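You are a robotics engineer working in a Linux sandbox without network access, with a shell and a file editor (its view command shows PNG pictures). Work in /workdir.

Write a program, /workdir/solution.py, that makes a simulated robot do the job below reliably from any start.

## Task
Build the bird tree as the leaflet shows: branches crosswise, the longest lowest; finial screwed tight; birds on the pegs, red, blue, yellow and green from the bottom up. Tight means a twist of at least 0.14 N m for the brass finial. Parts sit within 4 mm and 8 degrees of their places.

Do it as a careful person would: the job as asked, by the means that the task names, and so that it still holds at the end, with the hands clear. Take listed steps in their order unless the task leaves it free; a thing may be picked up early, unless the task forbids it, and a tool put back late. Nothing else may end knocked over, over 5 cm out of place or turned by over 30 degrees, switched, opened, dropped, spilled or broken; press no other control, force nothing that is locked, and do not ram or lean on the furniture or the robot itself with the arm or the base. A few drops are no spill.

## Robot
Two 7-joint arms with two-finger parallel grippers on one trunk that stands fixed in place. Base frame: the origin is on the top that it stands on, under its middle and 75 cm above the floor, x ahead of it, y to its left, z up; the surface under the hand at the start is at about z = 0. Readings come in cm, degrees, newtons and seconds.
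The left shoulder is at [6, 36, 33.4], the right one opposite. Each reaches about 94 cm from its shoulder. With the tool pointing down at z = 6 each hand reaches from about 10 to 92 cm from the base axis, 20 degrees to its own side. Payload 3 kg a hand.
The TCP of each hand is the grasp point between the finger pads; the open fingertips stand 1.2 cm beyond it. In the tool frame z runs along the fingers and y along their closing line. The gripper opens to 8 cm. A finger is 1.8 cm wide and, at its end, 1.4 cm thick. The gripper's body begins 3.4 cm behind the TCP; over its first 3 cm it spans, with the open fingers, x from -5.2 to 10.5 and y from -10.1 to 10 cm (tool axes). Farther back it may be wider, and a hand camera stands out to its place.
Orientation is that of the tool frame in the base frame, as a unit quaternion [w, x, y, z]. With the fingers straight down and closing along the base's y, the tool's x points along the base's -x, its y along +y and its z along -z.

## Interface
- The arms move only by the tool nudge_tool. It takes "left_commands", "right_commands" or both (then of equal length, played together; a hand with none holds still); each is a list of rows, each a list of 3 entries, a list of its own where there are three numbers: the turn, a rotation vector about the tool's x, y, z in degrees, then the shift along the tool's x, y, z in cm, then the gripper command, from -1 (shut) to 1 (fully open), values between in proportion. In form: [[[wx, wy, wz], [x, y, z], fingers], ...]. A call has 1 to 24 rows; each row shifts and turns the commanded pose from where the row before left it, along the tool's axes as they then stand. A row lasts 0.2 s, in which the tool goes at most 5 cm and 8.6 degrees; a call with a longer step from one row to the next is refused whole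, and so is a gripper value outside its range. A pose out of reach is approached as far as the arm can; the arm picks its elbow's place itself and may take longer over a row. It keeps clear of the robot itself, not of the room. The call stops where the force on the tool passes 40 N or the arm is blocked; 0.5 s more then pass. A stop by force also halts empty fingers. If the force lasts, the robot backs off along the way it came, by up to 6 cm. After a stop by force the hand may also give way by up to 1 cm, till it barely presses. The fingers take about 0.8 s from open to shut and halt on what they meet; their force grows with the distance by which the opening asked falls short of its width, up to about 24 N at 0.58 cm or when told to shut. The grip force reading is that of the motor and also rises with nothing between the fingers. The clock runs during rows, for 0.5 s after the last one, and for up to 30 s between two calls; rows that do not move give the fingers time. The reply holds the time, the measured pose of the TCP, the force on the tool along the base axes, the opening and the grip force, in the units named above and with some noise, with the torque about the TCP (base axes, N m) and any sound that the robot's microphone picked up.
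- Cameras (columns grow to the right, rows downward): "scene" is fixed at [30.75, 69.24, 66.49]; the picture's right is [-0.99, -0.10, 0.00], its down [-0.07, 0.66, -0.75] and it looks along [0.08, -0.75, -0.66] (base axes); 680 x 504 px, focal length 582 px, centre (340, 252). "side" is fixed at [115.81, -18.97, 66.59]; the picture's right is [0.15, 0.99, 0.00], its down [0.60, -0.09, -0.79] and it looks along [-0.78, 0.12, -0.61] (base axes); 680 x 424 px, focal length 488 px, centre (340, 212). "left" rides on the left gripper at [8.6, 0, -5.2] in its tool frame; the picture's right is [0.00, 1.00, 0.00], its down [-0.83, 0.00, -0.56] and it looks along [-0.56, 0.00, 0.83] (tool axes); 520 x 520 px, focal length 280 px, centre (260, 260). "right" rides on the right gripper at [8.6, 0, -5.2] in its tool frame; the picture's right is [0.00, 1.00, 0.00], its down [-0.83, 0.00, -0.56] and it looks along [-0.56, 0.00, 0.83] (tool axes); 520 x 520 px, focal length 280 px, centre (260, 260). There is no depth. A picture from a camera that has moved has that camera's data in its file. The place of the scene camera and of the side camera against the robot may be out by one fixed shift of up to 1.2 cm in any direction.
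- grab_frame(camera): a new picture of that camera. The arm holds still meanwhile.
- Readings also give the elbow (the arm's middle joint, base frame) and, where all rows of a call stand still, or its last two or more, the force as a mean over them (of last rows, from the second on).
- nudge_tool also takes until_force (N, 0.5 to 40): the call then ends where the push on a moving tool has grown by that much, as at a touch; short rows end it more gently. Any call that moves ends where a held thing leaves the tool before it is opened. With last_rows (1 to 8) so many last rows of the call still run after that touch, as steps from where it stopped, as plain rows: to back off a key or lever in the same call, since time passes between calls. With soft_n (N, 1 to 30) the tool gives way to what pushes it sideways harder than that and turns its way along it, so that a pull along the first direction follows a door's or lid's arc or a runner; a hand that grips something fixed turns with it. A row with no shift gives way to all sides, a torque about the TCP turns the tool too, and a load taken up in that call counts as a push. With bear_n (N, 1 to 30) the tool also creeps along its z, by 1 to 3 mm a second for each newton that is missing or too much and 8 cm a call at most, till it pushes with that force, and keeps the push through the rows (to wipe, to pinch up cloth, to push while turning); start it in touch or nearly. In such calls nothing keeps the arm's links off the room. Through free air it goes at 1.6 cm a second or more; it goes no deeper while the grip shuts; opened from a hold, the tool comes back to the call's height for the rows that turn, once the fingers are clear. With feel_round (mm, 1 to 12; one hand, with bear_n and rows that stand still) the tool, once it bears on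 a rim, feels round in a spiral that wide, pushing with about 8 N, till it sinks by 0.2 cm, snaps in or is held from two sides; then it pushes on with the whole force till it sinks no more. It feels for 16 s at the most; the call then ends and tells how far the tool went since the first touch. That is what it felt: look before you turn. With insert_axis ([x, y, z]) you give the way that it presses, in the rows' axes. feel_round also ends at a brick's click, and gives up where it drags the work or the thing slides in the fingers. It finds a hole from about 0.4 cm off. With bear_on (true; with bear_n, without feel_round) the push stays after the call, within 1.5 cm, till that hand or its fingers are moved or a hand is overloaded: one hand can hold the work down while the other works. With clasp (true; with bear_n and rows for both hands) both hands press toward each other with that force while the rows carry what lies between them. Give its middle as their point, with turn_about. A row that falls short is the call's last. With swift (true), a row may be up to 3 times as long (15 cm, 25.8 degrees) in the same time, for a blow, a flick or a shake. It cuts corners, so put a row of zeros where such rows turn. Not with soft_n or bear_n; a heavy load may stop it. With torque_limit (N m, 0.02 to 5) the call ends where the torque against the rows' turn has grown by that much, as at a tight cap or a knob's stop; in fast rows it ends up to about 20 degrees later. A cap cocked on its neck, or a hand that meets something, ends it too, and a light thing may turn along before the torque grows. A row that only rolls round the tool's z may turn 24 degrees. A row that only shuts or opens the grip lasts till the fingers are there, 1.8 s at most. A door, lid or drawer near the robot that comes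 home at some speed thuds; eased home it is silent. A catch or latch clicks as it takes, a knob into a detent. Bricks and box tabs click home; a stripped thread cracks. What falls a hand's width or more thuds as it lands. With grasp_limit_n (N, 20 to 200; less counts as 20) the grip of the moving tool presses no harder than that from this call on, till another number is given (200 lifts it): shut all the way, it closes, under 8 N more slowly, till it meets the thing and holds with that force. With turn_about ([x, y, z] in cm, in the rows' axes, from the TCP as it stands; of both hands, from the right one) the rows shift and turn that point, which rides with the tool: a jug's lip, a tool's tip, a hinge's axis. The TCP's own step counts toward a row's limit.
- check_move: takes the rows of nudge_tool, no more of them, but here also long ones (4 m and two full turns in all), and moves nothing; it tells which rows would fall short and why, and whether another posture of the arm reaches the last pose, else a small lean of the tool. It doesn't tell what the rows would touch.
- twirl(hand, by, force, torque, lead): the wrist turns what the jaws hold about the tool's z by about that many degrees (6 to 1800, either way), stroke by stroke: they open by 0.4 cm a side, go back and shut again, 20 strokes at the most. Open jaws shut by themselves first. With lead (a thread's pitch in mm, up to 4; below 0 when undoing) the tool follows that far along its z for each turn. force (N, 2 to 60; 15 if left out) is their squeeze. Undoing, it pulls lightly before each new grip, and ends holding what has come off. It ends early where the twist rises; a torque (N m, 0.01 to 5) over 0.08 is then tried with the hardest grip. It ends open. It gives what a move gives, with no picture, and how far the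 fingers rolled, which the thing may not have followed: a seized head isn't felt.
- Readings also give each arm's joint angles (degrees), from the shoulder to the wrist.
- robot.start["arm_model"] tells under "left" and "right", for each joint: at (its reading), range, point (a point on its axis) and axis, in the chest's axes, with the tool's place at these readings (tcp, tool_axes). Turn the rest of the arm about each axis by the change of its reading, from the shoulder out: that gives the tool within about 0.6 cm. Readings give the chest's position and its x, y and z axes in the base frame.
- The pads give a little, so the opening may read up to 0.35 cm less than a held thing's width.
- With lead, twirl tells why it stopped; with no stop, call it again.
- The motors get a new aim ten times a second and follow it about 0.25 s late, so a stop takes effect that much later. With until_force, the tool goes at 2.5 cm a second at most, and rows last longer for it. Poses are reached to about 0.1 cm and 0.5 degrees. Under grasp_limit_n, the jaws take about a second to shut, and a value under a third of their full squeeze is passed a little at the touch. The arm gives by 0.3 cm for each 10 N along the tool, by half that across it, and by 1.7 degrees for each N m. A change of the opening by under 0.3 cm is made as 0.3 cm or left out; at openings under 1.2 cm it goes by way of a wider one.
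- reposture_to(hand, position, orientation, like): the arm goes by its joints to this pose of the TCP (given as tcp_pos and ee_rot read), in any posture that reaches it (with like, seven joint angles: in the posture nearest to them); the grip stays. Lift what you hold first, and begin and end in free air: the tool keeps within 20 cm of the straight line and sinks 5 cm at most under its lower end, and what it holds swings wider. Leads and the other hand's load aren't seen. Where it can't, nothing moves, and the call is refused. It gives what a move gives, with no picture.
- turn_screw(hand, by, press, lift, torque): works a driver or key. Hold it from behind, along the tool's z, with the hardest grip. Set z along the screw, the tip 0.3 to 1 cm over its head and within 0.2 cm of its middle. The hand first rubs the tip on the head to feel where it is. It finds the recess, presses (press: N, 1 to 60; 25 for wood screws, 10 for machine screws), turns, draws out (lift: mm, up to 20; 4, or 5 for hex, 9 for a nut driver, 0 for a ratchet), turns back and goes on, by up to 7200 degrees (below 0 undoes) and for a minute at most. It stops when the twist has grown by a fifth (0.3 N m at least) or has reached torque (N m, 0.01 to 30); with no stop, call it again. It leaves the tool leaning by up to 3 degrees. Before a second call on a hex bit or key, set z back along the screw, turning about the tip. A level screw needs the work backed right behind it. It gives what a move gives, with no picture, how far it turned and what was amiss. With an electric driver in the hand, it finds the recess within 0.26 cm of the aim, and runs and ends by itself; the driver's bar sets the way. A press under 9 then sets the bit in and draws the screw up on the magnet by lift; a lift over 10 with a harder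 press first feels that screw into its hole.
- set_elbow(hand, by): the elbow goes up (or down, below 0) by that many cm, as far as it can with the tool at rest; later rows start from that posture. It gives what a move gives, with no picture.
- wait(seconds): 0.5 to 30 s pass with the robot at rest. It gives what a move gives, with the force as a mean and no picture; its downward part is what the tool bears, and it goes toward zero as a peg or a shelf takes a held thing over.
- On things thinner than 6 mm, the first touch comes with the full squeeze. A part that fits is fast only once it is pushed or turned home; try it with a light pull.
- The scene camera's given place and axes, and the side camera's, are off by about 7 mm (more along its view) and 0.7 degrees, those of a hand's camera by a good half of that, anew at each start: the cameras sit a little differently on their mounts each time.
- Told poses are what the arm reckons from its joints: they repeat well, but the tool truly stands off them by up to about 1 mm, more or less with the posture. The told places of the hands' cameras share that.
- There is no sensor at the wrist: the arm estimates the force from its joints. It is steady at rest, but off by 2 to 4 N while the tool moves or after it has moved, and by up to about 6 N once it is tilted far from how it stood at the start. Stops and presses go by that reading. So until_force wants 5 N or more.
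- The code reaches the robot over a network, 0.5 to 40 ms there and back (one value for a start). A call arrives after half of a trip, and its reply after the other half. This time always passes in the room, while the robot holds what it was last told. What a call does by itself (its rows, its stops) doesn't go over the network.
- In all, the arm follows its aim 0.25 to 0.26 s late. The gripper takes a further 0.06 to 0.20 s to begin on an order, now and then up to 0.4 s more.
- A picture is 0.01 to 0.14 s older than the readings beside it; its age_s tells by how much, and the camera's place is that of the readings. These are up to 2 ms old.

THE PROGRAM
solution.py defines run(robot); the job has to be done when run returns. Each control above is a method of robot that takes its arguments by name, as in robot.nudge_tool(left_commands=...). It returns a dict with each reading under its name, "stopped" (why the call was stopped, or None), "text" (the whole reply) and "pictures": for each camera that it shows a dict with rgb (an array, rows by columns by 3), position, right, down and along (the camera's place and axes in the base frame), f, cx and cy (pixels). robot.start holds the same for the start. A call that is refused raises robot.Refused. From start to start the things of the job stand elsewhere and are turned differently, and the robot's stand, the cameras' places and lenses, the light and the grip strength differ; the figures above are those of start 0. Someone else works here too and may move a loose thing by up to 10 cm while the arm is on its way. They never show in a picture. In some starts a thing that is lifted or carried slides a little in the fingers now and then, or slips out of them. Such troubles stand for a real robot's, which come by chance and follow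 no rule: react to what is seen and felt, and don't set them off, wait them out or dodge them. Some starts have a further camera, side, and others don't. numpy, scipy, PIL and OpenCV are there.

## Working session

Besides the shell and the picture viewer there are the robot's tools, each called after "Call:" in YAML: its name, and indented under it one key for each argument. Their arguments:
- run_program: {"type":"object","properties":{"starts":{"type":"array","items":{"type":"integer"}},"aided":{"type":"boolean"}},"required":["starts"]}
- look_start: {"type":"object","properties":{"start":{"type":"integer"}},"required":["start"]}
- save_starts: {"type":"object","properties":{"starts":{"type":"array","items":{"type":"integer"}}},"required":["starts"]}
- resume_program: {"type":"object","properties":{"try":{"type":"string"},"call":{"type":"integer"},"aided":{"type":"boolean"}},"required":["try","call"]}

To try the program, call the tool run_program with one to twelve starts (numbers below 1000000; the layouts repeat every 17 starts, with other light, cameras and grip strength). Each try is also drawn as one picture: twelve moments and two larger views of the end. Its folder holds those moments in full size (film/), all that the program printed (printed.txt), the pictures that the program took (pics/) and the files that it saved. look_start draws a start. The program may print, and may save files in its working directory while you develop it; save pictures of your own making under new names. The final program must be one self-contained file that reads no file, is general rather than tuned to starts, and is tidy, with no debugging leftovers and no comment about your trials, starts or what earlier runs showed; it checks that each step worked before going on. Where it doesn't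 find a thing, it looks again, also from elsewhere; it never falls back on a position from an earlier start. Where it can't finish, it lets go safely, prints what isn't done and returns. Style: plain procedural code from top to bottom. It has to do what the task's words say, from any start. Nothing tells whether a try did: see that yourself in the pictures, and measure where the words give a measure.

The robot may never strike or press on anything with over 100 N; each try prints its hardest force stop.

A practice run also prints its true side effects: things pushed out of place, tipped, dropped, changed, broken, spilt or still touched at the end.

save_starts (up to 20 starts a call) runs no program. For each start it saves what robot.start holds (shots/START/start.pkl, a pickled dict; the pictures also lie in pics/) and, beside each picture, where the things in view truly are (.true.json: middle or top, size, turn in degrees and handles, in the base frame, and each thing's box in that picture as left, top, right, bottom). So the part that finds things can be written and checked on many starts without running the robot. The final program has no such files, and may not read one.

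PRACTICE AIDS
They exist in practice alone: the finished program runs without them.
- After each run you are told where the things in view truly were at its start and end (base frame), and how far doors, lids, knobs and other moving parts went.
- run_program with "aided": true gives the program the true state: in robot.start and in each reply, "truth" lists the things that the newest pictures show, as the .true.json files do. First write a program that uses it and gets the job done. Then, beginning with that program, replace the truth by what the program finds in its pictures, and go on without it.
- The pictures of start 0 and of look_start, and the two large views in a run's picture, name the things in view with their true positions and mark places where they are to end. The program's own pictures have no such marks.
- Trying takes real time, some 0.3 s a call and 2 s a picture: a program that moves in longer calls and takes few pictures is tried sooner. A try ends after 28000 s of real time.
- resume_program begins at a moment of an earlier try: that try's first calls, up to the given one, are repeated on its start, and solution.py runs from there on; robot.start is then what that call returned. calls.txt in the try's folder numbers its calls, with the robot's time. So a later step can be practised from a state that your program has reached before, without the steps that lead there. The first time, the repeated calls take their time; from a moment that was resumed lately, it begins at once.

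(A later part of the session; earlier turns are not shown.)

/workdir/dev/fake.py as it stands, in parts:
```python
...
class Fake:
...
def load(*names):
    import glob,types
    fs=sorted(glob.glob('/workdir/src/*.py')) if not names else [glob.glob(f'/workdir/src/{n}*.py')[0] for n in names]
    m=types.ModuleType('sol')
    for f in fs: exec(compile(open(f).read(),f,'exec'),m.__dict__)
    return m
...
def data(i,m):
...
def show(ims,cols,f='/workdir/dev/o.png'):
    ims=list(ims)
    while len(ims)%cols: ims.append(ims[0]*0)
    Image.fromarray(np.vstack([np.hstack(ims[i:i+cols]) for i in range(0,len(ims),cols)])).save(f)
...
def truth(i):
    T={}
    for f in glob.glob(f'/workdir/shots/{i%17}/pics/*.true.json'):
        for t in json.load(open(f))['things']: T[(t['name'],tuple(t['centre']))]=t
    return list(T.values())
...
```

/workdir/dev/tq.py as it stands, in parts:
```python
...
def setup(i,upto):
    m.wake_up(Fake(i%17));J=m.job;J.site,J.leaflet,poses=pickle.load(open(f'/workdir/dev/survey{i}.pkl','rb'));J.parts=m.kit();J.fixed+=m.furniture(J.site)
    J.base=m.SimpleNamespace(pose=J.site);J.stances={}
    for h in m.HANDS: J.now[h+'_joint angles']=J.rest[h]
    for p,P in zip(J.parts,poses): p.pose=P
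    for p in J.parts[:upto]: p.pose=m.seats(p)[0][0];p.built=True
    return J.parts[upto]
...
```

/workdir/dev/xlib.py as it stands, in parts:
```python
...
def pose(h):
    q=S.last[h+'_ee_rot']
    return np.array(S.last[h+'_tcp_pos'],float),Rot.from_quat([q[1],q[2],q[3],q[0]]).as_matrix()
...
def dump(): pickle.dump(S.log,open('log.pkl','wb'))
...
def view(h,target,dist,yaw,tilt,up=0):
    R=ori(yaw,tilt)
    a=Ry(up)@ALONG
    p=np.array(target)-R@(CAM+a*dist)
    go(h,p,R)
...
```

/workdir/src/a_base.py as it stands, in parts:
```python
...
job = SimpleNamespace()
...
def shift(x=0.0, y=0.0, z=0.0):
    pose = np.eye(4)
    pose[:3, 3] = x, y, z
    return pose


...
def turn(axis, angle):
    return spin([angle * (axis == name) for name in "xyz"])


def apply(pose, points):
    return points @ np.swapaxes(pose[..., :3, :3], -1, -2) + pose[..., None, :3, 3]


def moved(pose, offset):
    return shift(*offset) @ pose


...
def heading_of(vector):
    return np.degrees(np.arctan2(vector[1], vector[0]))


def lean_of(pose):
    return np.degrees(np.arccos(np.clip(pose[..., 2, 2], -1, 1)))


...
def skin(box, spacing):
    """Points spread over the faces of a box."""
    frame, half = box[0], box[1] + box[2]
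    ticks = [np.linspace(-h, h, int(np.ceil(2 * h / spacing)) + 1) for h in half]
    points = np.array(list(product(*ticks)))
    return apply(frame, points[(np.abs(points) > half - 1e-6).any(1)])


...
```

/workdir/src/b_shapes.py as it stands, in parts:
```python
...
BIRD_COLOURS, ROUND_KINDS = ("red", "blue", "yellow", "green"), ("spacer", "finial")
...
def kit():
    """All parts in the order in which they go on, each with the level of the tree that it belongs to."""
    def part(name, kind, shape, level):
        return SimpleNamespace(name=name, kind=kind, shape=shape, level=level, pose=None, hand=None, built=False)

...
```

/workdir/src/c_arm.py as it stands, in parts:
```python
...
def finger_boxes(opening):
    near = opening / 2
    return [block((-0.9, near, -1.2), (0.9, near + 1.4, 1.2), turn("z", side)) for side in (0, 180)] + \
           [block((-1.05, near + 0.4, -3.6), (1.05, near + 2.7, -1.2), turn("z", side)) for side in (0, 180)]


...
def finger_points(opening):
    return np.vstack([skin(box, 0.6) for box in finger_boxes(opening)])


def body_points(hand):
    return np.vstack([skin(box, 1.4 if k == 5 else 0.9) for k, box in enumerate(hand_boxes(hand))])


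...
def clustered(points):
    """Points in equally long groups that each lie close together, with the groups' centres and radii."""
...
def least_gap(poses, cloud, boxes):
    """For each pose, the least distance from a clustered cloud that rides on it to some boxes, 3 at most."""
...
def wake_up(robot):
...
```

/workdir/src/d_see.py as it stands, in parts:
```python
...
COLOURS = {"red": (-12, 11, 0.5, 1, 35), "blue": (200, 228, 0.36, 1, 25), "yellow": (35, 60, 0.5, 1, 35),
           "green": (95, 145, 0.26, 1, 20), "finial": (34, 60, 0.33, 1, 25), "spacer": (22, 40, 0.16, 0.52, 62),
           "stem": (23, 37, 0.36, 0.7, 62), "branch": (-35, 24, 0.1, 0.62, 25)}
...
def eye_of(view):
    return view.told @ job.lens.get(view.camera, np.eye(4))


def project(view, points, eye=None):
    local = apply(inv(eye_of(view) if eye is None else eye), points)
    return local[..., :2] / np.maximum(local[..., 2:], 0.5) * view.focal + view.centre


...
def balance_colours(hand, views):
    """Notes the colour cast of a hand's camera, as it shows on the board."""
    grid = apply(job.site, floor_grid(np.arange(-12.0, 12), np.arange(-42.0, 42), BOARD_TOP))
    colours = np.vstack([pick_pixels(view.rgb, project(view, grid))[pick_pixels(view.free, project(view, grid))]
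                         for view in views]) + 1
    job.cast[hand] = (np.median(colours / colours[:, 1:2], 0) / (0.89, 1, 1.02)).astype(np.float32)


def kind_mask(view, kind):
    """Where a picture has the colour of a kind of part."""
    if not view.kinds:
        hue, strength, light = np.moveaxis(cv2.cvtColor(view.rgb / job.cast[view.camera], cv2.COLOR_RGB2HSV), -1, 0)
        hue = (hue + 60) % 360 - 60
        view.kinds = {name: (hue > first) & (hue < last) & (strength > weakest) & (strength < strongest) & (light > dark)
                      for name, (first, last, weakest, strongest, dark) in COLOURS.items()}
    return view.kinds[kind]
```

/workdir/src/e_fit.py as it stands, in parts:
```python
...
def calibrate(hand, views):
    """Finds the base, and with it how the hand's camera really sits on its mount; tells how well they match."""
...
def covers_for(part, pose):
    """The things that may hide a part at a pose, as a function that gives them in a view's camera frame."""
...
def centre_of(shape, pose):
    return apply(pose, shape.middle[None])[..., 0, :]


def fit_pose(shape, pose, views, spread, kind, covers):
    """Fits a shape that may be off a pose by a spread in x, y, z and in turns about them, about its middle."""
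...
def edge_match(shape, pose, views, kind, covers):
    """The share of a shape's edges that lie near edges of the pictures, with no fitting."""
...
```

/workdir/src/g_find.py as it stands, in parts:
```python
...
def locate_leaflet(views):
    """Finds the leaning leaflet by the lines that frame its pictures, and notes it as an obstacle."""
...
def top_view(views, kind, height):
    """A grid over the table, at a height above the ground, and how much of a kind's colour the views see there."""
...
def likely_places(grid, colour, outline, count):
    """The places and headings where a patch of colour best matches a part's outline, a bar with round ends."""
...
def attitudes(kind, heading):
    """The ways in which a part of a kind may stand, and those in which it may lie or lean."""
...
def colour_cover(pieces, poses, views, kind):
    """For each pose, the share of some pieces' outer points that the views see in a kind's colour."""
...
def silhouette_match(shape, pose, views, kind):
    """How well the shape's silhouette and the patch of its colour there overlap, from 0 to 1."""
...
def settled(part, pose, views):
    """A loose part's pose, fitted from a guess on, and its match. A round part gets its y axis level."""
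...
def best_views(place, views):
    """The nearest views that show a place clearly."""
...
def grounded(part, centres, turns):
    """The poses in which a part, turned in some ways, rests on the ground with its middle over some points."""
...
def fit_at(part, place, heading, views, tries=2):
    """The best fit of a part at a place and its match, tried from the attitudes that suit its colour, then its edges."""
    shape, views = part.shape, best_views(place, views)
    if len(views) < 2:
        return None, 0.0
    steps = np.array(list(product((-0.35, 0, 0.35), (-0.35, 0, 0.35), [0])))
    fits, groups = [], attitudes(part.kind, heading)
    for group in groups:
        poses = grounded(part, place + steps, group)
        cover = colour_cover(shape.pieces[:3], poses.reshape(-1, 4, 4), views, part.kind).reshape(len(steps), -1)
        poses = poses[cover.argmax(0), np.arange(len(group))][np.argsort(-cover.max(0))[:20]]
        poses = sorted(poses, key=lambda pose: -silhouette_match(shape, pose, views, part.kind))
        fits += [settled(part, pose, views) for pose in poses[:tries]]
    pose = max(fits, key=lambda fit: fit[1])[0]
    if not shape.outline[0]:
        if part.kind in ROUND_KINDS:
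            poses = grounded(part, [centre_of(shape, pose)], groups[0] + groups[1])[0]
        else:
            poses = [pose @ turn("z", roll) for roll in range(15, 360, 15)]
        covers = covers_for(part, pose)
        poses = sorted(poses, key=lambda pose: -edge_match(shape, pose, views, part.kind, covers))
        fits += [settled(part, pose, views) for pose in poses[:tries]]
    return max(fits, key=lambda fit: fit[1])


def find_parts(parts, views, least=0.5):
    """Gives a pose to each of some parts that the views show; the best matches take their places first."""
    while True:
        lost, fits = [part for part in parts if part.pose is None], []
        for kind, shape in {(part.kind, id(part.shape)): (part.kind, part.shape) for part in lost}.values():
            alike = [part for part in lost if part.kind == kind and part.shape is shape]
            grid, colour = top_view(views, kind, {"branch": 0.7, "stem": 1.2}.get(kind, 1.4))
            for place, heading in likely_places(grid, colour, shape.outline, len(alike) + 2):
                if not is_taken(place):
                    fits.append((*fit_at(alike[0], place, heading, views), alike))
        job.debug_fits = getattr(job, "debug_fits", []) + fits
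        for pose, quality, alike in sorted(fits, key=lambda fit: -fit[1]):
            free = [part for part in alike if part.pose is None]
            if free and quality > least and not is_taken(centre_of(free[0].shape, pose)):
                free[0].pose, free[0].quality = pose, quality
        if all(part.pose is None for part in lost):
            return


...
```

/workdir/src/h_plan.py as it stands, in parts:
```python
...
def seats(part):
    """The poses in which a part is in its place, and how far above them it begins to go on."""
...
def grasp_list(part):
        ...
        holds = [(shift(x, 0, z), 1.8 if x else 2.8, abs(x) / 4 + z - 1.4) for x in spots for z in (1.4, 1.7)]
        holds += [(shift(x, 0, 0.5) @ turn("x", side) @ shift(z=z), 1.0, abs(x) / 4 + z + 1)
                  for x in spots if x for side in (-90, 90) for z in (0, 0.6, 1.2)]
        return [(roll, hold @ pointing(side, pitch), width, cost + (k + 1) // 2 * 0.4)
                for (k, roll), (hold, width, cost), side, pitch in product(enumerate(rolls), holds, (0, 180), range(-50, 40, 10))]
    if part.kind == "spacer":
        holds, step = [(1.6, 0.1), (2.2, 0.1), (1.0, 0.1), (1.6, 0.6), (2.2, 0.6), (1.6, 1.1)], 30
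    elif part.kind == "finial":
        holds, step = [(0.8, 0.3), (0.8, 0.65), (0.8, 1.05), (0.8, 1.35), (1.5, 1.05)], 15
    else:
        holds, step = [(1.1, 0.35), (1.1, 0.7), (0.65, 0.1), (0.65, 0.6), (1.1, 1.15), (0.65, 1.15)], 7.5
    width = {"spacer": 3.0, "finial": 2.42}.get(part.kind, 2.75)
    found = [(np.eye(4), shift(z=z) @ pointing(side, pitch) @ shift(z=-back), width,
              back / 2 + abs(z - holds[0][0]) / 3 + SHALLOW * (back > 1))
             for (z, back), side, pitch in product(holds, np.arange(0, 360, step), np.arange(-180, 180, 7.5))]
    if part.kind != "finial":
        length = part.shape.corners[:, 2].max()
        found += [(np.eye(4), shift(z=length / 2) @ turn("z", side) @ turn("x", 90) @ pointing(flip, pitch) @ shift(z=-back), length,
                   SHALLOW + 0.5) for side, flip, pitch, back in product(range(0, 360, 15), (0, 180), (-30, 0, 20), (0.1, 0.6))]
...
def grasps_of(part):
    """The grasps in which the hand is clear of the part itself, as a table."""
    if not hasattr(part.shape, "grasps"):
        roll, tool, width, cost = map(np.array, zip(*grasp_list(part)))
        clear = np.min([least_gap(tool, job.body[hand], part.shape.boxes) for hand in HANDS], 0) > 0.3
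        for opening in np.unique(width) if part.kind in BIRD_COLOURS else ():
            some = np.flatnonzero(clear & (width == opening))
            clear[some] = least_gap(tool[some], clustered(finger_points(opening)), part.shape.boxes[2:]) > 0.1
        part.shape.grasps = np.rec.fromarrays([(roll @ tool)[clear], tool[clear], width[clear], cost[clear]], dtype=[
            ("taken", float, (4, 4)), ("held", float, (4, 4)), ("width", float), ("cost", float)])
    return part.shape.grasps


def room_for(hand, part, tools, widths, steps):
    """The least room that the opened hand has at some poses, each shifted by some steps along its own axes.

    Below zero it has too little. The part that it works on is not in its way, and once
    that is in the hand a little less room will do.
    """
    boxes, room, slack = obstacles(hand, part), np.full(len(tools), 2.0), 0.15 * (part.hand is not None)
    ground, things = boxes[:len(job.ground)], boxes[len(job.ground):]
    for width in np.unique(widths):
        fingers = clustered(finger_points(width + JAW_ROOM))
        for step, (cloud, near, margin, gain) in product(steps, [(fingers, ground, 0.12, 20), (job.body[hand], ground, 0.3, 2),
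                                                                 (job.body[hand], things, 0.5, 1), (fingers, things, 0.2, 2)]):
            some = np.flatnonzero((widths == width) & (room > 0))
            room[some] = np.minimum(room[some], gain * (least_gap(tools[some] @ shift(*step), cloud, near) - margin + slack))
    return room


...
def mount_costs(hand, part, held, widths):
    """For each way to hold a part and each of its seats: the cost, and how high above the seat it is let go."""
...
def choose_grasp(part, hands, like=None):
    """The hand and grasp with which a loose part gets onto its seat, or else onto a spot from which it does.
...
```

```bash
cd /workdir; cat >> dev/fake.py <<'EOF'
def surveyed(i,m):
    "sets m.job up as after get_bearings; returns the views"
    fs=sorted(glob.glob(f'/workdir/runs/*_start{i}/data2.pkl'))
    if fs:
        D=pickle.load(open(fs[-1],'rb'));m.wake_up(Fake(i%17))
        for k in ('site','lens','cast','leaflet'): setattr(m.job,k,D[k])
        return [types.SimpleNamespace(**{**v,'rgb':v['rgb'].astype(np.float32),'kinds':{}}) for v in D['views']]
    D=data(i,m)
    for h in m.HANDS: m.calibrate(h,D['base_'+h]);m.calibrate(h,[v for v in D['base_'+h]+D['table']+D['over'] if v.camera==h]);m.balance_colours(h,D['base_'+h])
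    m.locate_leaflet(D['table']+D['over'][1:3])
    return D['table']+D['base_left']+D['base_right']
EOF
cat > dev/t.py <<'EOF'
import sys,time;sys.path.insert(0,'/workdir/dev')
from fake import *
np.set_printoptions(precision=1,suppress=True,linewidth=170)
m=load();O=[]
for i in ([int(a) for a in sys.argv[1:]] or range(17)):
    V=surveyed(i,m);J=m.job
    t1=time.time();J.parts=m.kit();m.find_parts(J.parts,V)
    pickle.dump((J.site,J.leaflet,[p.pose for p in J.parts]),open(f'/workdir/dev/survey{i}.pkl','wb'))
    T=truth(i);s=f"{i} stem{(np.linalg.inv(J.site)@J.parts[0].pose)[1,2]:.0f} t{time.time()-t1:.0f} minq {min(p.quality for p in J.parts if p.pose is not None):.2f}"
    for p in J.parts:
        if p.pose is None: s+=f' [{p.name} MISSING]';continue
        c=m.apply(p.pose,np.array([[-.39,0,1.86]]))[0] if p.kind in m.BIRD_COLOURS else m.centre_of(p.shape,p.pose)
        t=min(T,key=lambda t:np.linalg.norm(c[:2]-t['centre'][:2]));e=np.linalg.norm(c[:2]-t['centre'][:2])
        l=m.lean_of(p.pose);dy=(m.heading_of(p.pose[:,0])-t['yaw']+90+180)%360-180 if p.kind in m.BIRD_COLOURS and l<5 else 0
        if p.name=='finial': s+=f' fin l{l:.0f};';continue
        if p.name in('15 cm branch','stem'): continue
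        if e>.25 or abs(l-t['tilt'])>4 or abs(dy)>6 or p.quality<.62: s+=f" {p.kind[:3]} q{p.quality:.2f} e{e:.1f} l{l:.0f}/{t['tilt']} y{dy:.0f};"
    print(s,flush=True)
EOF
cat > dev/tp.py <<'EOF'
"plans every step offline on the surveyed layouts"
from tq import *
np.set_printoptions(precision=0)
def desc(T):
    T=inv(m.job.site)@T
    return f"(h{m.heading_of(np.cross(T[:3,1],[0,0,-1])):.0f} t{np.degrees(np.arctan2(-T[2,0],-T[2,2])):.0f} r{np.degrees(np.arcsin(T[2,1])):.0f} z{T[2,3]:.1f})"
quiet='-q' in sys.argv
for i in ([int(a) for a in sys.argv[1:] if a!='-q'] or range(17)):
    setup(i,0);J=m.job;t00=time.time();nd=0
    for p in J.parts:
        J.worked_out={};s=f"{i} {p.name[:12]:12} l{m.lean_of(p.pose):.0f} {(inv(J.site)@p.pose)[:2,3]}";t=time.time();bad=False
        for k in range(4):
            h,g=m.choose_grasp(p,m.HANDS)
            if h is None or k==3: s+=' NO PLAN';p.pose=m.seats(p)[0][0];bad=True;break
            c,how,spot=J.debug_plan;s+=f" | {h[0]} c{c:.1f} w{g.width:.1f} g{g.cost:.1f} {desc(p.pose@g.taken)}";bad|=g.cost>=5 or (how is None and c>7)
            if spot is None:
                c,d=m.mount_costs(h,p,g.held[None],np.array([g.width]));k=c[0].argmin();p.pose=m.seats(p)[0][k]
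                s+=f" -> {desc(p.pose@g.held)} drop {d[0,k]:.1f} mc{c[0,k]:.1f}"
                if p.kind=='stem': p.pose=m.seats(p)[0][0]
                break
            nd+=1;T=how(h,p,g.held[None],np.array([g.width]),spot)[1][0];P=T@inv(g.held)
            s+=f" -> DOWN {desc(T)} lean{m.lean_of(P):.0f}";p.pose=m.shift(*spot)@m.turn('z',m.heading_of(P[:,0])) if how is m.standing_costs else m.moved(P,(0,0,-.15))
        p.built=True
        if bad or not quiet: print(s,f'[{time.time()-t:.0f}s]',flush=True)
    print(i,'set-downs',nd,'time',round(time.time()-t00),flush=True)
EOF
sed -i 's/J.fixed+=m.furniture/J.ground+=m.furniture/; s/J.stances={}/J.worked_out={}/' dev/tq.py
cd dev; export OMP_NUM_THREADS=1 OPENBLAS_NUM_THREADS=1; (python t.py 0 1 2 3 4 5 6 7 8 > /tmp/a.txt 2>&1 &  python t.py 9 10 11 12 13 14 15 16 > /tmp/b.txt 2>&1; wait); cat /tmp/a.txt /tmp/b.txt; python tp.py 1
```

```text
0 stem1 t21 minq 0.70 fin l0;
1 stem1 t24 minq 0.72 fin l0;
2 stem1 t21 minq 0.67 fin l0;
3 stem1 t23 minq 0.61 fin l0; blu q0.61 e0.3 l28/0 y0;
4 stem1 t24 minq 0.65 fin l94;
5 stem1 t23 minq 0.65 [spacer 4 MISSING] fin l0;
6 stem1 t21 minq 0.68 fin l0;
7 stem1 t23 minq 0.69 fin l94;
8 stem1 t21 minq 0.66 fin l0;
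9 stem1 t22 minq 0.58 spa q0.74 e0.2 l84/90 y0; fin l0; yel q0.58 e0.1 l19/0 y0;
10 stem1 t24 minq 0.61 bra q0.61 e0.4 l90/90 y0; fin l0;
11 stem-1 t24 minq 0.72 fin l0;
12 stem1 t23 minq 0.72 fin l0;
13 stem-1 t23 minq 0.68 fin l0;
14 stem1 t24 minq 0.75 fin l0;
15 stem1 t22 minq 0.73 fin l0;
16 stem1 t22 minq 0.64 fin l0; yel q0.64 e0.7 l26/93 y0;
1 stem         l90 [-11. -37.] | r c5.2 w1.2 g1.4 (h90 t-0 r-9 z3.2) -> (h-90 t-90 r0 z11.8) drop 0.0 mc1.4 [0s]
1 spacer 1     l0 [ 0. 36.] | l c5.2 w3.0 g0.5 (h-120 t-45 r0 z3.8) -> (h-0 t-45 r0 z6.6) drop 7.0 mc2.8 [2s]
1 23 cm branch l1 [ -6. -30.] | r c4.0 w1.8 g1.1 (h90 t-20 r-1 z2.9) -> (h-90 t-20 r0 z8.9) drop 6.0 mc1.8 [1s]
1 spacer 2     l89 [15. 20.] | r c3.8 w3.0 g0.3 (h-6 t14 r0 z1.6) -> (h180 t-75 r0 z10.4) drop 0.0 mc1.6 [2s]
1 20 cm branch l1 [ -0. -25.] | r c3.5 w1.8 g1.1 (h-90 t-20 r1 z2.9) -> (h-180 t-20 r0 z13.1) drop 2.0 mc1.3 [1s]
1 spacer 3     l0 [ 6. 19.] | r c3.1 w3.0 g0.1 (h-90 t-7 r0 z2.9) -> (h-120 t-7 r0 z14.1) drop 6.0 mc1.9 [2s]
1 15 cm branch l2 [  5. -32.] | r c2.9 w2.8 g0.3 (h-90 t-20 r-2 z2.9) -> (h-90 t-20 r0 z17.3) drop 3.0 mc1.3 [1s]
1 spacer 4     l90 [16. 35.] | l c3.7 w3.0 g0.1 (h0 t15 r0 z1.6) -> (h30 t-75 r0 z18.2) drop 2.0 mc1.9 [2s]
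1 12 cm branch l1 [ 11. -18.] | r c2.7 w2.8 g0.3 (h91 t-21 r-1 z3.0) -> (h180 t-20 r0 z21.5) drop 0.0 mc1.1 [1s]
1 finial       l0 [12.  3.] | r c10.9 w2.4 g5.5 (h150 t-30 r0 z2.9) -> DOWN (h-90 t-30 r0 z3.0) lean0 | r c2.6 w2.4 g0.3 (h-135 t0 r0 z2.7) -> (h-105 t0 r0 z22.4) drop 0.5 mc1.1 [3s]
1 first red bi l0 [-3. 27.] | r c2.8 w2.8 g0.3 (h-61 t-22 r0 z2.9) -> (h-128 t-22 r0 z9.9) drop 0.0 mc1.1 [2s]
1 second red b l0 [-10.  16.] | r c3.6 w2.8 g0.3 (h20 t-22 r0 z2.9) -> (h128 t-22 r0 z9.9) drop 0.0 mc1.2 [1s]
1 first blue b l0 [ 6. 34.] | l c3.2 w2.8 g0.3 (h177 t-22 r0 z2.9) -> (h-142 t-22 r0 z14.1) drop 0.0 mc1.7 [1s]
1 second blue  l0 [13. 15.] | l c3.4 w2.8 g0.3 (h-156 t-30 r0 z2.9) -> (h22 t-30 r0 z14.1) drop 0.0 mc1.4 [1s]
1 first yellow l0 [-5. 42.] | l c2.9 w2.8 g0.3 (h-172 t-22 r0 z2.9) -> (h-128 t-22 r0 z18.3) drop 0.0 mc1.6 [1s]
1 second yello l0 [ 5. 25.] | r c2.9 w2.8 g0.3 (h-112 t-22 r0 z2.9) -> (h128 t-22 r0 z18.3) drop 0.0 mc1.2 [1s]
1 first green  l0 [17. 10.] | r c2.5 w2.8 g0.3 (h-91 t-15 r0 z1.8) -> (h180 t-15 r0 z22.6) drop 0.0 mc1.0 [1s]
1 second green l0 [-17.  37.] | r c2.8 w2.8 g0.3 (h16 t-15 r0 z1.8) -> (h165 t-15 r0 z22.6) drop 0.0 mc1.1 [1s]
1 set-downs 1 time 24
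```

```bash
cd /workdir/dev; cat > t3.py <<'EOF'
from tq import *
ims=[]
def crop(v,c,kinds,half=4,size=200):
    x=m.project(v,np.array([c]))[0];w=half/np.linalg.norm(m.eye_of(v)[:3,3]-c)*v.focal;k=size/2/w
    A=np.array([[k,0,size/2-k*x[0]],[0,k,size/2-k*x[1]]])
    out=[np.clip(cv2.warpAffine(v.rgb,A,(size,size),flags=cv2.INTER_CUBIC),0,255).astype(np.uint8)]
    M=np.dstack([cv2.warpAffine(m.kind_mask(v,q).astype(np.uint8)*255,A,(size,size),flags=cv2.INTER_NEAREST) for q in kinds])
    return out+[M]
for i,c in [(11,(-10.8,-17.4,2.5)),(13,(-10.8,-17.4,2.5)),(5,(-14.9,35.1,1.6)),(5,(15,6.7,1.6)),(16,(17.6,41.8,1.5)),(3,(17.5,21.1,1.5))]:
    V=surveyed(i,m);c=m.apply(m.job.site,np.array([c]))[0]
    vs=m.best_views(c,V)
    for v in vs[:2]: ims+=crop(v,c,('finial','spacer','stem'))
show(ims,8)
EOF
python t3.py
```

```text
(no output)
```

View /workdir/dev/o.png

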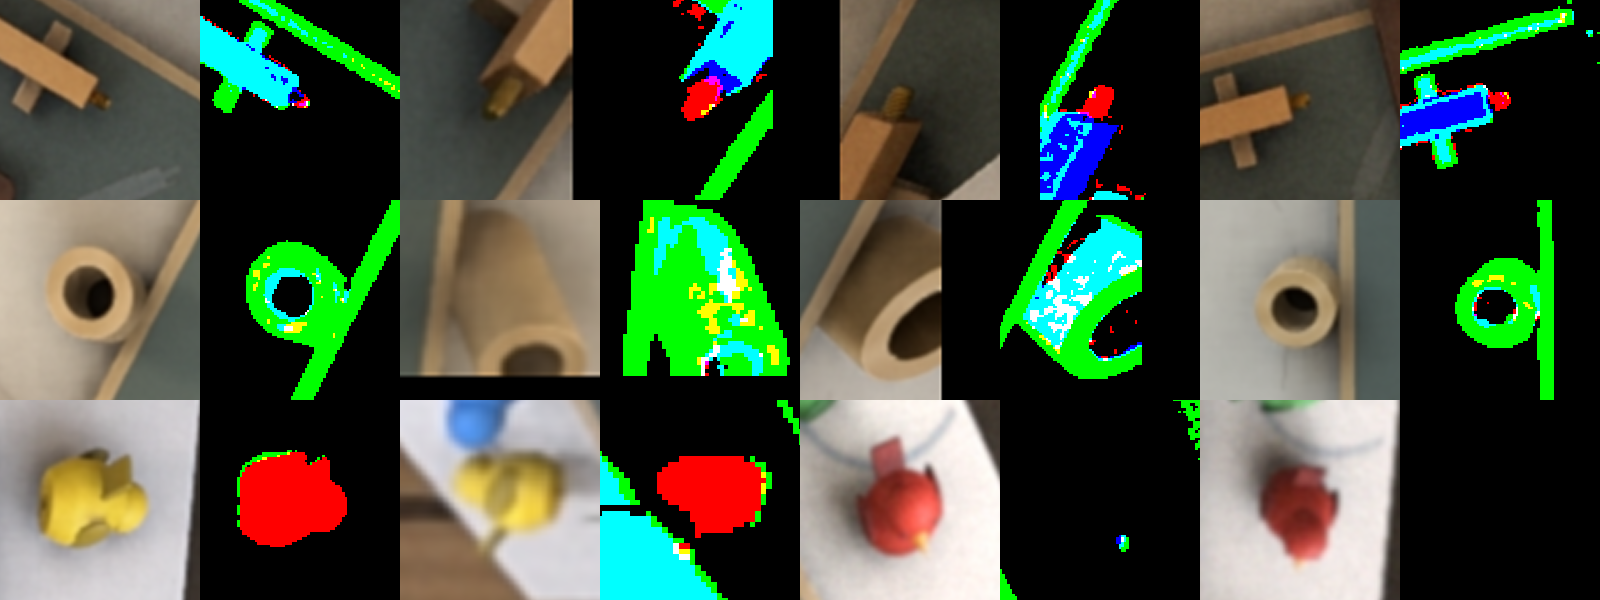

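```bash
cd /workdir; python - <<'EOF'
def sub(f,a,b,n=1):
    s=open(f).read();assert a in s,(f,a);open(f,'w').write(s.replace(a,b) if n==0 else s.replace(a,b,n))
sub('src/d_see.py','''in COLOURS.items()}
''','''in COLOURS.items()}
        holes = ndimage.label(~view.kinds["spacer"])[0]
        view.kinds["spacer"] |= np.bincount(holes.ravel())[holes] < 2500
''')
sub('src/g_find.py','len(alike) + 2):','len(alike) + 2 + 3 * (len(lost) < 4)):')
f='src/h_plan.py'
sub(f,'''        for opening in np.unique(width) if part.kind in BIRD_COLOURS else ():
            some = np.flatnonzero(clear & (width == opening))
            clear[some] = least_gap(tool[some], clustered(finger_points(opening)), part.shape.boxes[2:]) > 0.1
''','''        for opening in np.unique(width) if part.kind in BIRD_COLOURS else ():
            some, tail = np.flatnonzero(clear & (width == opening)), clustered(skin(part.shape.boxes[2], 0.2))
            clear[some] = least_gap(inv(tool[some]), tail, finger_boxes(opening)) > 0.08
''')
sub(f,'(0.8, 0.3), (0.8, 0.65), (0.8, 1.05), (0.8, 1.35), (1.5, 1.05)]','(0.8, 0.3), (0.8, 0.65), (1.35, 0.4), (0.8, 1.05), (0.8, 1.35), (1.5, 1.05)]')
sub(f,'(1.1, 0.35), (1.1, 0.7), (0.65, 0.1)','(1.1, 0.35), (1.1, 0.7), (1.4, 0.45), (0.65, 0.1)')
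sub(f,'(job.body[hand], things, 0.5, 1), (fingers, things, 0.2, 2)','(job.body[hand], things, 0.6, 1), (fingers, things, 0.25, 2)')
sub('src/c_arm.py','skin(box, 0.6) for box in finger_boxes','skin(box, 0.4) for box in finger_boxes')
sub('src/c_arm.py','1.4 if k == 5 else 0.9','1.0 if k == 5 else 0.65')
EOF
cd dev; cat > t3.py <<'EOF'
from tq import *
for i in (11,13):
    V=surveyed(i,m);J=m.job;J.parts=m.kit();p=J.parts[0]
    grid,col=m.top_view(V,'stem',1.2);place,hd=m.likely_places(grid,col,p.shape.outline,1)[0]
    vs=m.best_views(place,V);print(m.apply(inv(J.site),place[None]),hd)
    for g in m.attitudes('stem',hd):
        P=m.grounded(p,[place],g)[0,0];Q,q=m.settled(p,P,vs)
        print((inv(J.site)@Q)[:3,2:].T.ravel(),q,m.colour_cover(p.shape.pieces[1:],Q[None],vs,'finial'),m.fit_pose(p.shape,Q,vs,[.01]*6,'stem',lambda v:())[1])
EOF
python t3.py
```

```text
[[-10.8 -27.6   2.4]] 91.97631098785793
[  0.     1.     0.   -10.79 -37.02   2.45] 0.83509502194297 [0.52] 0.8292195701738144
[ -0.    -1.    -0.   -10.78 -17.82   2.53] 0.7225673737808321 [0.06] 0.8007885061513031
[[-10.8 -27.6   2.4]] 137.05169557437048
[  0.     1.     0.   -10.83 -37.08   2.5 ] 0.843414079913759 [0.64] 0.8033137806213507
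[ -0.    -1.    -0.   -10.81 -17.86   2.53] 0.7146976335534527 [0.06] 0.7871655601220768
```

```bash
cd /workdir/dev; cat > t3.py <<'EOF'
from tq import *
for i in (11,13):
    V=surveyed(i,m);J=m.job;J.parts=m.kit();p=J.parts[0]
    m.find_parts([p],V)
    for Q,q,a in J.debug_fits:
        if Q is not None: print((inv(J.site)@Q)[:3,2:].T.ravel(),q)
    print((inv(J.site)@pickle.load(open(f'survey{i}.pkl','rb'))[2][0])[:3,2:].T.ravel())
EOF
python t3.py; ls -la survey1[13].pkl; cat /tmp/b.txt | head -3
```

```text
[ -0.    -1.    -0.   -10.78 -17.82   2.53] 0.7238485809223352
[  0.    -1.     0.01 -10.79 -12.94   2.46] 0.5230856500629426
[ -0.    -1.    -0.   -10.78 -24.18   2.52] 0.5576716638105299
[ -0.94   0.33  -0.04   6.41 -26.54   2.47] 0.10720372361075778
[-0.79 -0.62  0.02  2.57 -7.8   2.58] 0.026138145440267078
[  0.49   0.87   0.02 -20.18 -35.25   2.36] 0.13252873687298372
[ -0.    -1.    -0.   -10.78 -17.82   2.53]
[ -0.    -1.    -0.   -10.81 -17.86   2.53] 0.7145197869404669
[ -0.    -1.    -0.03 -10.74 -24.18   3.47] 0.5164745495071152
[ -0.13   0.99   0.   -10.46 -30.83   2.46] 0.23493843060277284
[ -0.94   0.33   0.02   5.74 -26.33   2.55] 0.1226878783063032
[ -0.88  -0.48  -0.01   5.4  -11.83   2.62] 0.01585350340412852
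[ -0.    -1.    -0.   -10.81 -17.86   2.53]
-rw-r--r-- 1 agent agent 3392 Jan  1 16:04 survey11.pkl
-rw-r--r-- 1 agent agent 3392 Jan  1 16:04 survey13.pkl
9 stem1 t22 minq 0.58 spa q0.74 e0.2 l84/90 y0; fin l0; yel q0.58 e0.1 l19/0 y0;
10 stem1 t24 minq 0.61 bra q0.61 e0.4 l90/90 y0; fin l0;
11 stem-1 t24 minq 0.72 fin l0;
```

```bash
cd /workdir; python - <<'EOF'
f='src/g_find.py'
s=open(f).read()
a=s.index('    fits, groups = [], attitudes(');b=s.index('def find_parts(')
s=s[:a]+'''    fits = []
    for group in attitudes(part.kind, heading):
        poses = grounded(part, place + steps, group)
        cover = colour_cover(shape.pieces[:3], poses.reshape(-1, 4, 4), views, part.kind).reshape(len(steps), -1)
        poses = poses[cover.argmax(0), np.arange(len(group))][np.argsort(-cover.max(0))[:20]]
        poses = sorted(poses, key=lambda pose: -silhouette_match(shape, pose, views, part.kind))
        fits += [settled(part, pose, views) for pose in poses[:tries]]
    pose = max(fits, key=lambda fit: fit[1])[0]
    standing, lying = attitudes(part.kind, heading_of(pose[:, 2 if part.kind == "stem" else 0]))
    if part.kind in BIRD_COLOURS:
        poses = [*grounded(part, [centre_of(shape, pose)], standing)[0], *(pose @ turn("z", roll) for roll in range(15, 360, 15))]
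    else:
        poses = grounded(part, [centre_of(shape, pose)], standing + lying)[0]
    covers = covers_for(part, pose)
    poses = sorted(poses, key=lambda pose: -edge_match(shape, pose, views, part.kind, covers))
    return max(fits + [settled(part, pose, views) for pose in poses[:tries]], key=lambda fit: fit[1])


'''+s[b:]
s=s.replace('product((-0.35, 0, 0.35), (-0.35, 0, 0.35), [0])','product((0, -0.35, 0.35), (0, -0.35, 0.35), [0])')
open(f,'w').write(s)
EOF
cd dev; export OMP_NUM_THREADS=1 OPENBLAS_NUM_THREADS=1; (python t.py 0 1 2 3 4 5 6 7 8 > /tmp/a.txt 2>&1 &  python t.py 9 10 11 12 13 14 15 16 > /tmp/b.txt 2>&1; wait); cat /tmp/a.txt /tmp/b.txt
```

```text
0 stem1 t20 minq 0.53 fin l0; gre q0.53 e0.3 l94/0 y0;
1 stem1 t22 minq 0.72 fin l0;
2 stem1 t20 minq 0.67 fin l0;
3 stem1 t25 minq 0.52 spa q0.52 e7.7 l88/90 y0; fin l0; blu q0.61 e0.3 l28/0 y0;
4 stem1 t29 minq 0.65 fin l94;
5 stem1 t26 minq 0.69 fin l0;
6 stem1 t24 minq 0.68 fin l0;
7 stem1 t21 minq 0.69 fin l94;
8 stem1 t26 minq 0.66 fin l0;
9 stem1 t21 minq 0.65 spa q0.74 e0.2 l84/90 y0; fin l0;
10 stem1 t24 minq 0.64 bra q0.64 e0.4 l90/90 y0; fin l0;
11 stem1 t21 minq 0.74 fin l0;
12 stem1 t25 minq 0.74 fin l0;
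13 stem1 t26 minq 0.68 fin l0;
14 stem1 t29 minq 0.76 fin l0;
15 stem1 t24 minq 0.73 fin l0;
16 stem1 t22 minq 0.64 fin l0; yel q0.64 e0.7 l26/93 y0;
```

```bash
cd /workdir/dev; export OMP_NUM_THREADS=1 OPENBLAS_NUM_THREADS=1; (python tp.py -q 0 1 2 3 4 5 6 7 8 > /tmp/a.txt 2>&1 &  python tp.py -q 9 10 11 12 13 14 15 16 > /tmp/b.txt 2>&1; wait); cat /tmp/a.txt /tmp/b.txt
```

```text
0 12 cm branch l1 [16. -7.] NO PLAN [0s]
0 set-downs 4 time 40
1 set-downs 3 time 35
2 second red b l92 [-17.  21.] | l c8.5 w3.7 g5.5 (h80 t19 r2 z1.8) -> DOWN (h110 t19 r2 z3.4) lean92 | l c7.5 w3.7 g5.5 (h110 t-1 r2 z2.8) -> DOWN (h110 t-1 r2 z3.0) lean92 | l c7.5 w3.7 g5.5 (h110 t-1 r2 z3.3) -> DOWN (h110 t-1 r2 z3.5) lean92 NO PLAN [4s]
2 second blue  l93 [16. 32.] | l c14.8 w2.8 g5.6 (h-7 t18 r-8 z2.4) -> DOWN (h-143 t-63 r-0 z3.1) lean12 | r c2.9 w2.8 g0.3 (h-59 t-30 r0 z3.0) -> (h-150 t-30 r0 z14.2) drop 0.0 mc1.1 [2s]
2 second green l0 [-15.  26.] | l c9.4 w1.7 g5.0 (h105 t0 r0 z3.6) -> DOWN (h90 t0 r0 z4.8) lean0 | r c2.4 w2.8 g0.3 (h-90 t-15 r0 z3.0) -> (h180 t-15 r0 z22.6) drop 0.0 mc1.0 [3s]
2 set-downs 6 time 35
3 second blue  l28 [-9. 42.] | l c9.8 w1.7 g5.0 (h96 t-16 r-23 z4.5) -> DOWN (h165 t0 r0 z4.8) lean0 | r c2.9 w2.8 g0.3 (h150 t-30 r0 z3.0) -> (h-150 t-30 r0 z14.2) drop 0.0 mc1.1 [3s]
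3 first green  l92 [-16.  23.] | l c7.8 w2.8 g5.6 (h25 t5 r-15 z2.4) -> DOWN (h85 t5 r-15 z4.0) lean92 | l c7.4 w2.8 g5.6 (h85 t-2 r-15 z3.9) -> DOWN (h85 t-2 r-15 z4.0) lean92 | l c7.4 w2.8 g5.6 (h85 t-2 r-15 z3.9) -> DOWN (h85 t-2 r-15 z4.0) lean92 NO PLAN [6s]
3 set-downs 4 time 29
4 set-downs 2 time 27
5 first red bi l0 [-16.  27.] | l c10.1 w1.7 g5.0 (h88 t0 r0 z3.6) -> DOWN (h105 t0 r0 z4.8) lean0 | r c3.1 w2.8 g0.3 (h-22 t-30 r0 z2.9) -> (h-142 t-30 r0 z9.9) drop 0.0 mc1.2 [4s]
5 set-downs 3 time 30
6 first green  l93 [16.  6.] | l c2.9 w2.8 g0.5 (h18 t3 r8 z2.0) -> DOWN (h78 t3 r8 z3.4) lean93 | l c2.4 w2.8 g0.2 (h77 t-12 r0 z2.7) -> DOWN (h107 t-12 r0 z2.9) lean93 | l c2.3 w2.8 g0.2 (h107 t-12 r0 z2.7) -> DOWN (h107 t-12 r0 z2.9) lean93 NO PLAN [6s]
6 second green l0 [-16.  28.] | l c9.5 w1.7 g5.0 (h92 t0 r0 z3.6) -> DOWN (h90 t0 r0 z4.8) lean0 | r c2.4 w2.8 g0.3 (h-90 t-15 r0 z3.0) -> (h180 t-15 r0 z22.6) drop 0.0 mc1.0 [3s]
6 set-downs 5 time 32
7 finial       l94 [-16.  17.] | l c16.2 w2.4 g5.7 (h-162 t20 r-15 z2.5) -> DOWN (h-105 t-57 r0 z3.1) lean18 | r c2.6 w2.4 g0.3 (h-76 t0 r0 z2.7) -> (h-105 t0 r0 z22.4) drop 0.5 mc1.2 [3s]
7 second yello l0 [-16.  22.] | l c10.6 w1.7 g5.0 (h93 t0 r0 z3.6) -> DOWN (h135 t0 r0 z4.8) lean0 | r c3.6 w2.8 g0.3 (h-98 t-38 r0 z2.9) -> (h142 t-38 r0 z18.3) drop 0.0 mc1.5 [2s]
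7 set-downs 4 time 31
8 second red b l0 [15.  6.] | r c10.0 w1.7 g5.2 (h157 t-15 r0 z3.6) -> DOWN (h-180 t-15 r0 z4.8) lean0 | r c2.7 w2.8 g0.3 (h-172 t-30 r0 z2.9) -> (h-143 t-30 r0 z9.9) drop 0.0 mc1.2 [3s]
8 set-downs 6 time 37
9 first green  l92 [-17.  27.] | l c7.8 w3.7 g5.5 (h81 t2 r2 z1.6) -> DOWN (h81 t2 r2 z3.4) lean92 | l c7.5 w3.7 g5.5 (h81 t2 r2 z3.2) -> DOWN (h81 t2 r2 z3.4) lean92 | l c7.5 w3.7 g5.5 (h81 t2 r2 z3.2) -> DOWN (h81 t2 r2 z3.4) lean92 NO PLAN [6s]
9 second green l0 [15.  3.] | l c10.2 w1.7 g5.2 (h79 t15 r0 z3.6) -> DOWN (h90 t15 r0 z4.8) lean0 | r c2.4 w2.8 g0.3 (h-75 t-15 r0 z3.0) -> (h-165 t-15 r0 z22.6) drop 0.0 mc1.0 [4s]
9 set-downs 7 time 45
10 spacer 4     l89 [16. 22.] | l c7.6 w3.2 g5.5 (h101 t5 r1 z2.1) -> DOWN (h101 t5 r1 z3.4) lean89 | r c3.4 w3.0 g0.1 (h11 t7 r0 z2.8) -> (h180 t-83 r0 z18.2) drop 1.0 mc1.7 [5s]
10 12 cm branch l90 [ 14. -28.] | r c7.1 w1.0 g3.0 (h-90 t-9 r0 z2.7) -> (h180 t-10 r-90 z20.3) drop 0.0 mc2.8 [1s]
10 second yello l106 [16. 26.] | r c3.4 w2.8 g0.5 (h1 t-21 r-14 z2.4) -> DOWN (h-119 t-21 r-14 z3.7) lean106 | r c3.3 w2.8 g0.5 (h-119 t-21 r-14 z3.5) -> DOWN (h-119 t-21 r-14 z3.7) lean106 | r c3.3 w2.8 g0.5 (h-119 t-21 r-14 z3.5) -> DOWN (h-119 t-21 r-14 z3.7) lean106 NO PLAN [4s]
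10 set-downs 4 time 35
11 set-downs 2 time 27
12 second blue  l0 [15. 20.] | l c10.1 w1.7 g5.0 (h120 t0 r0 z3.6) -> DOWN (h75 t0 r0 z4.8) lean0 | l c3.1 w2.8 g0.3 (h-142 t-38 r0 z3.0) -> (h7 t-37 r0 z14.2) drop 0.0 mc1.4 [3s]
12 second yello l107 [16. 15.] | l c7.8 w2.8 g5.6 (h-179 t5 r7 z2.8) -> DOWN (h91 t5 r7 z4.2) lean107 | r c3.2 w2.8 g0.5 (h-91 t-20 r-14 z3.6) -> DOWN (h-91 t-20 r-14 z3.7) lean107 | r c3.2 w2.8 g0.5 (h-91 t-20 r-14 z3.6) -> DOWN (h-91 t-20 r-14 z3.7) lean107 NO PLAN [5s]
12 set-downs 6 time 33
13 second yello l0 [15. 17.] | l c10.7 w1.7 g5.0 (h79 t0 r0 z3.6) -> DOWN (h90 t0 r0 z4.8) lean0 | r c3.5 w2.8 g0.3 (h112 t-38 r0 z2.9) -> (h-143 t-38 r0 z18.3) drop 0.0 mc1.6 [3s]
13 second green l93 [-15.  15.] | r c8.4 w2.8 g5.7 (h169 t-27 r-12 z2.5) -> DOWN (h169 t-27 r-12 z3.8) lean93 | r c7.8 w3.7 g5.5 (h80 t-13 r3 z3.2) -> DOWN (h-160 t-13 r3 z3.3) lean93 | r c7.5 w3.7 g5.5 (h-160 t-13 r3 z3.2) -> DOWN (h-160 t-13 r3 z3.3) lean93 NO PLAN [5s]
13 set-downs 7 time 36
14 first green  l93 [17.  3.] | l c3.1 w2.8 g0.5 (h4 t3 r8 z2.0) -> DOWN (h94 t3 r8 z3.4) lean93 | l c2.4 w2.8 g0.5 (h93 t-12 r0 z3.2) -> DOWN (h123 t-12 r0 z3.4) lean93 | l c2.4 w2.8 g0.5 (h123 t-12 r0 z3.2) -> DOWN (h123 t-12 r0 z3.4) lean93 NO PLAN [6s]
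14 second green l93 [-18.  24.] | l c2.5 w2.8 g0.2 (h-170 t-12 r-0 z1.6) -> DOWN (h130 t-12 r-0 z2.9) lean93 | l c2.4 w2.8 g0.5 (h130 t-12 r-8 z3.2) -> DOWN (h100 t-12 r-8 z3.3) lean93 | l c2.3 w2.8 g0.5 (h100 t3 r-8 z3.2) -> DOWN (h100 t3 r-8 z3.3) lean93 NO PLAN [6s]
14 set-downs 6 time 34
15 second red b l0 [15.  8.] | l c10.3 w1.7 g5.0 (h69 t0 r0 z3.6) -> DOWN (h60 t0 r0 z4.8) lean0 | r c3.0 w2.8 g0.3 (h-52 t-30 r0 z2.9) -> (h-142 t-30 r0 z9.9) drop 0.0 mc1.2 [2s]
15 set-downs 3 time 29
16 second red b l94 [16.  5.] | r c7.5 w3.7 g5.5 (h-104 t-10 r4 z2.0) -> DOWN (h-104 t-10 r4 z3.3) lean94 | r c7.5 w3.7 g5.5 (h-104 t-10 r4 z3.1) -> DOWN (h-104 t-10 r4 z3.3) lean94 | r c7.5 w3.7 g5.5 (h-104 t-10 r4 z3.1) -> DOWN (h-104 t-10 r4 z3.3) lean94 NO PLAN [3s]
16 first blue b l0 [15. 31.] | l c9.7 w1.7 g5.0 (h98 t0 r0 z3.6) -> DOWN (h120 t0 r0 z4.8) lean0 | r c2.7 w2.8 g0.3 (h-67 t-38 r0 z3.0) -> (h-158 t-38 r0 z14.2) drop 0.0 mc1.2 [3s]
16 second yello l26 [17. 42.] | l c2.2 w2.8 g0.2 (h155 t-3 r3 z1.8) -> DOWN (h95 t-3 r3 z3.1) lean26 | l c2.2 w2.8 g0.2 (h95 t-3 r3 z3.0) -> DOWN (h95 t-3 r3 z3.1) lean26 | l c2.2 w2.8 g0.2 (h95 t-3 r3 z3.0) -> DOWN (h95 t-3 r3 z3.1) lean26 NO PLAN [5s]
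16 set-downs 7 time 32
```

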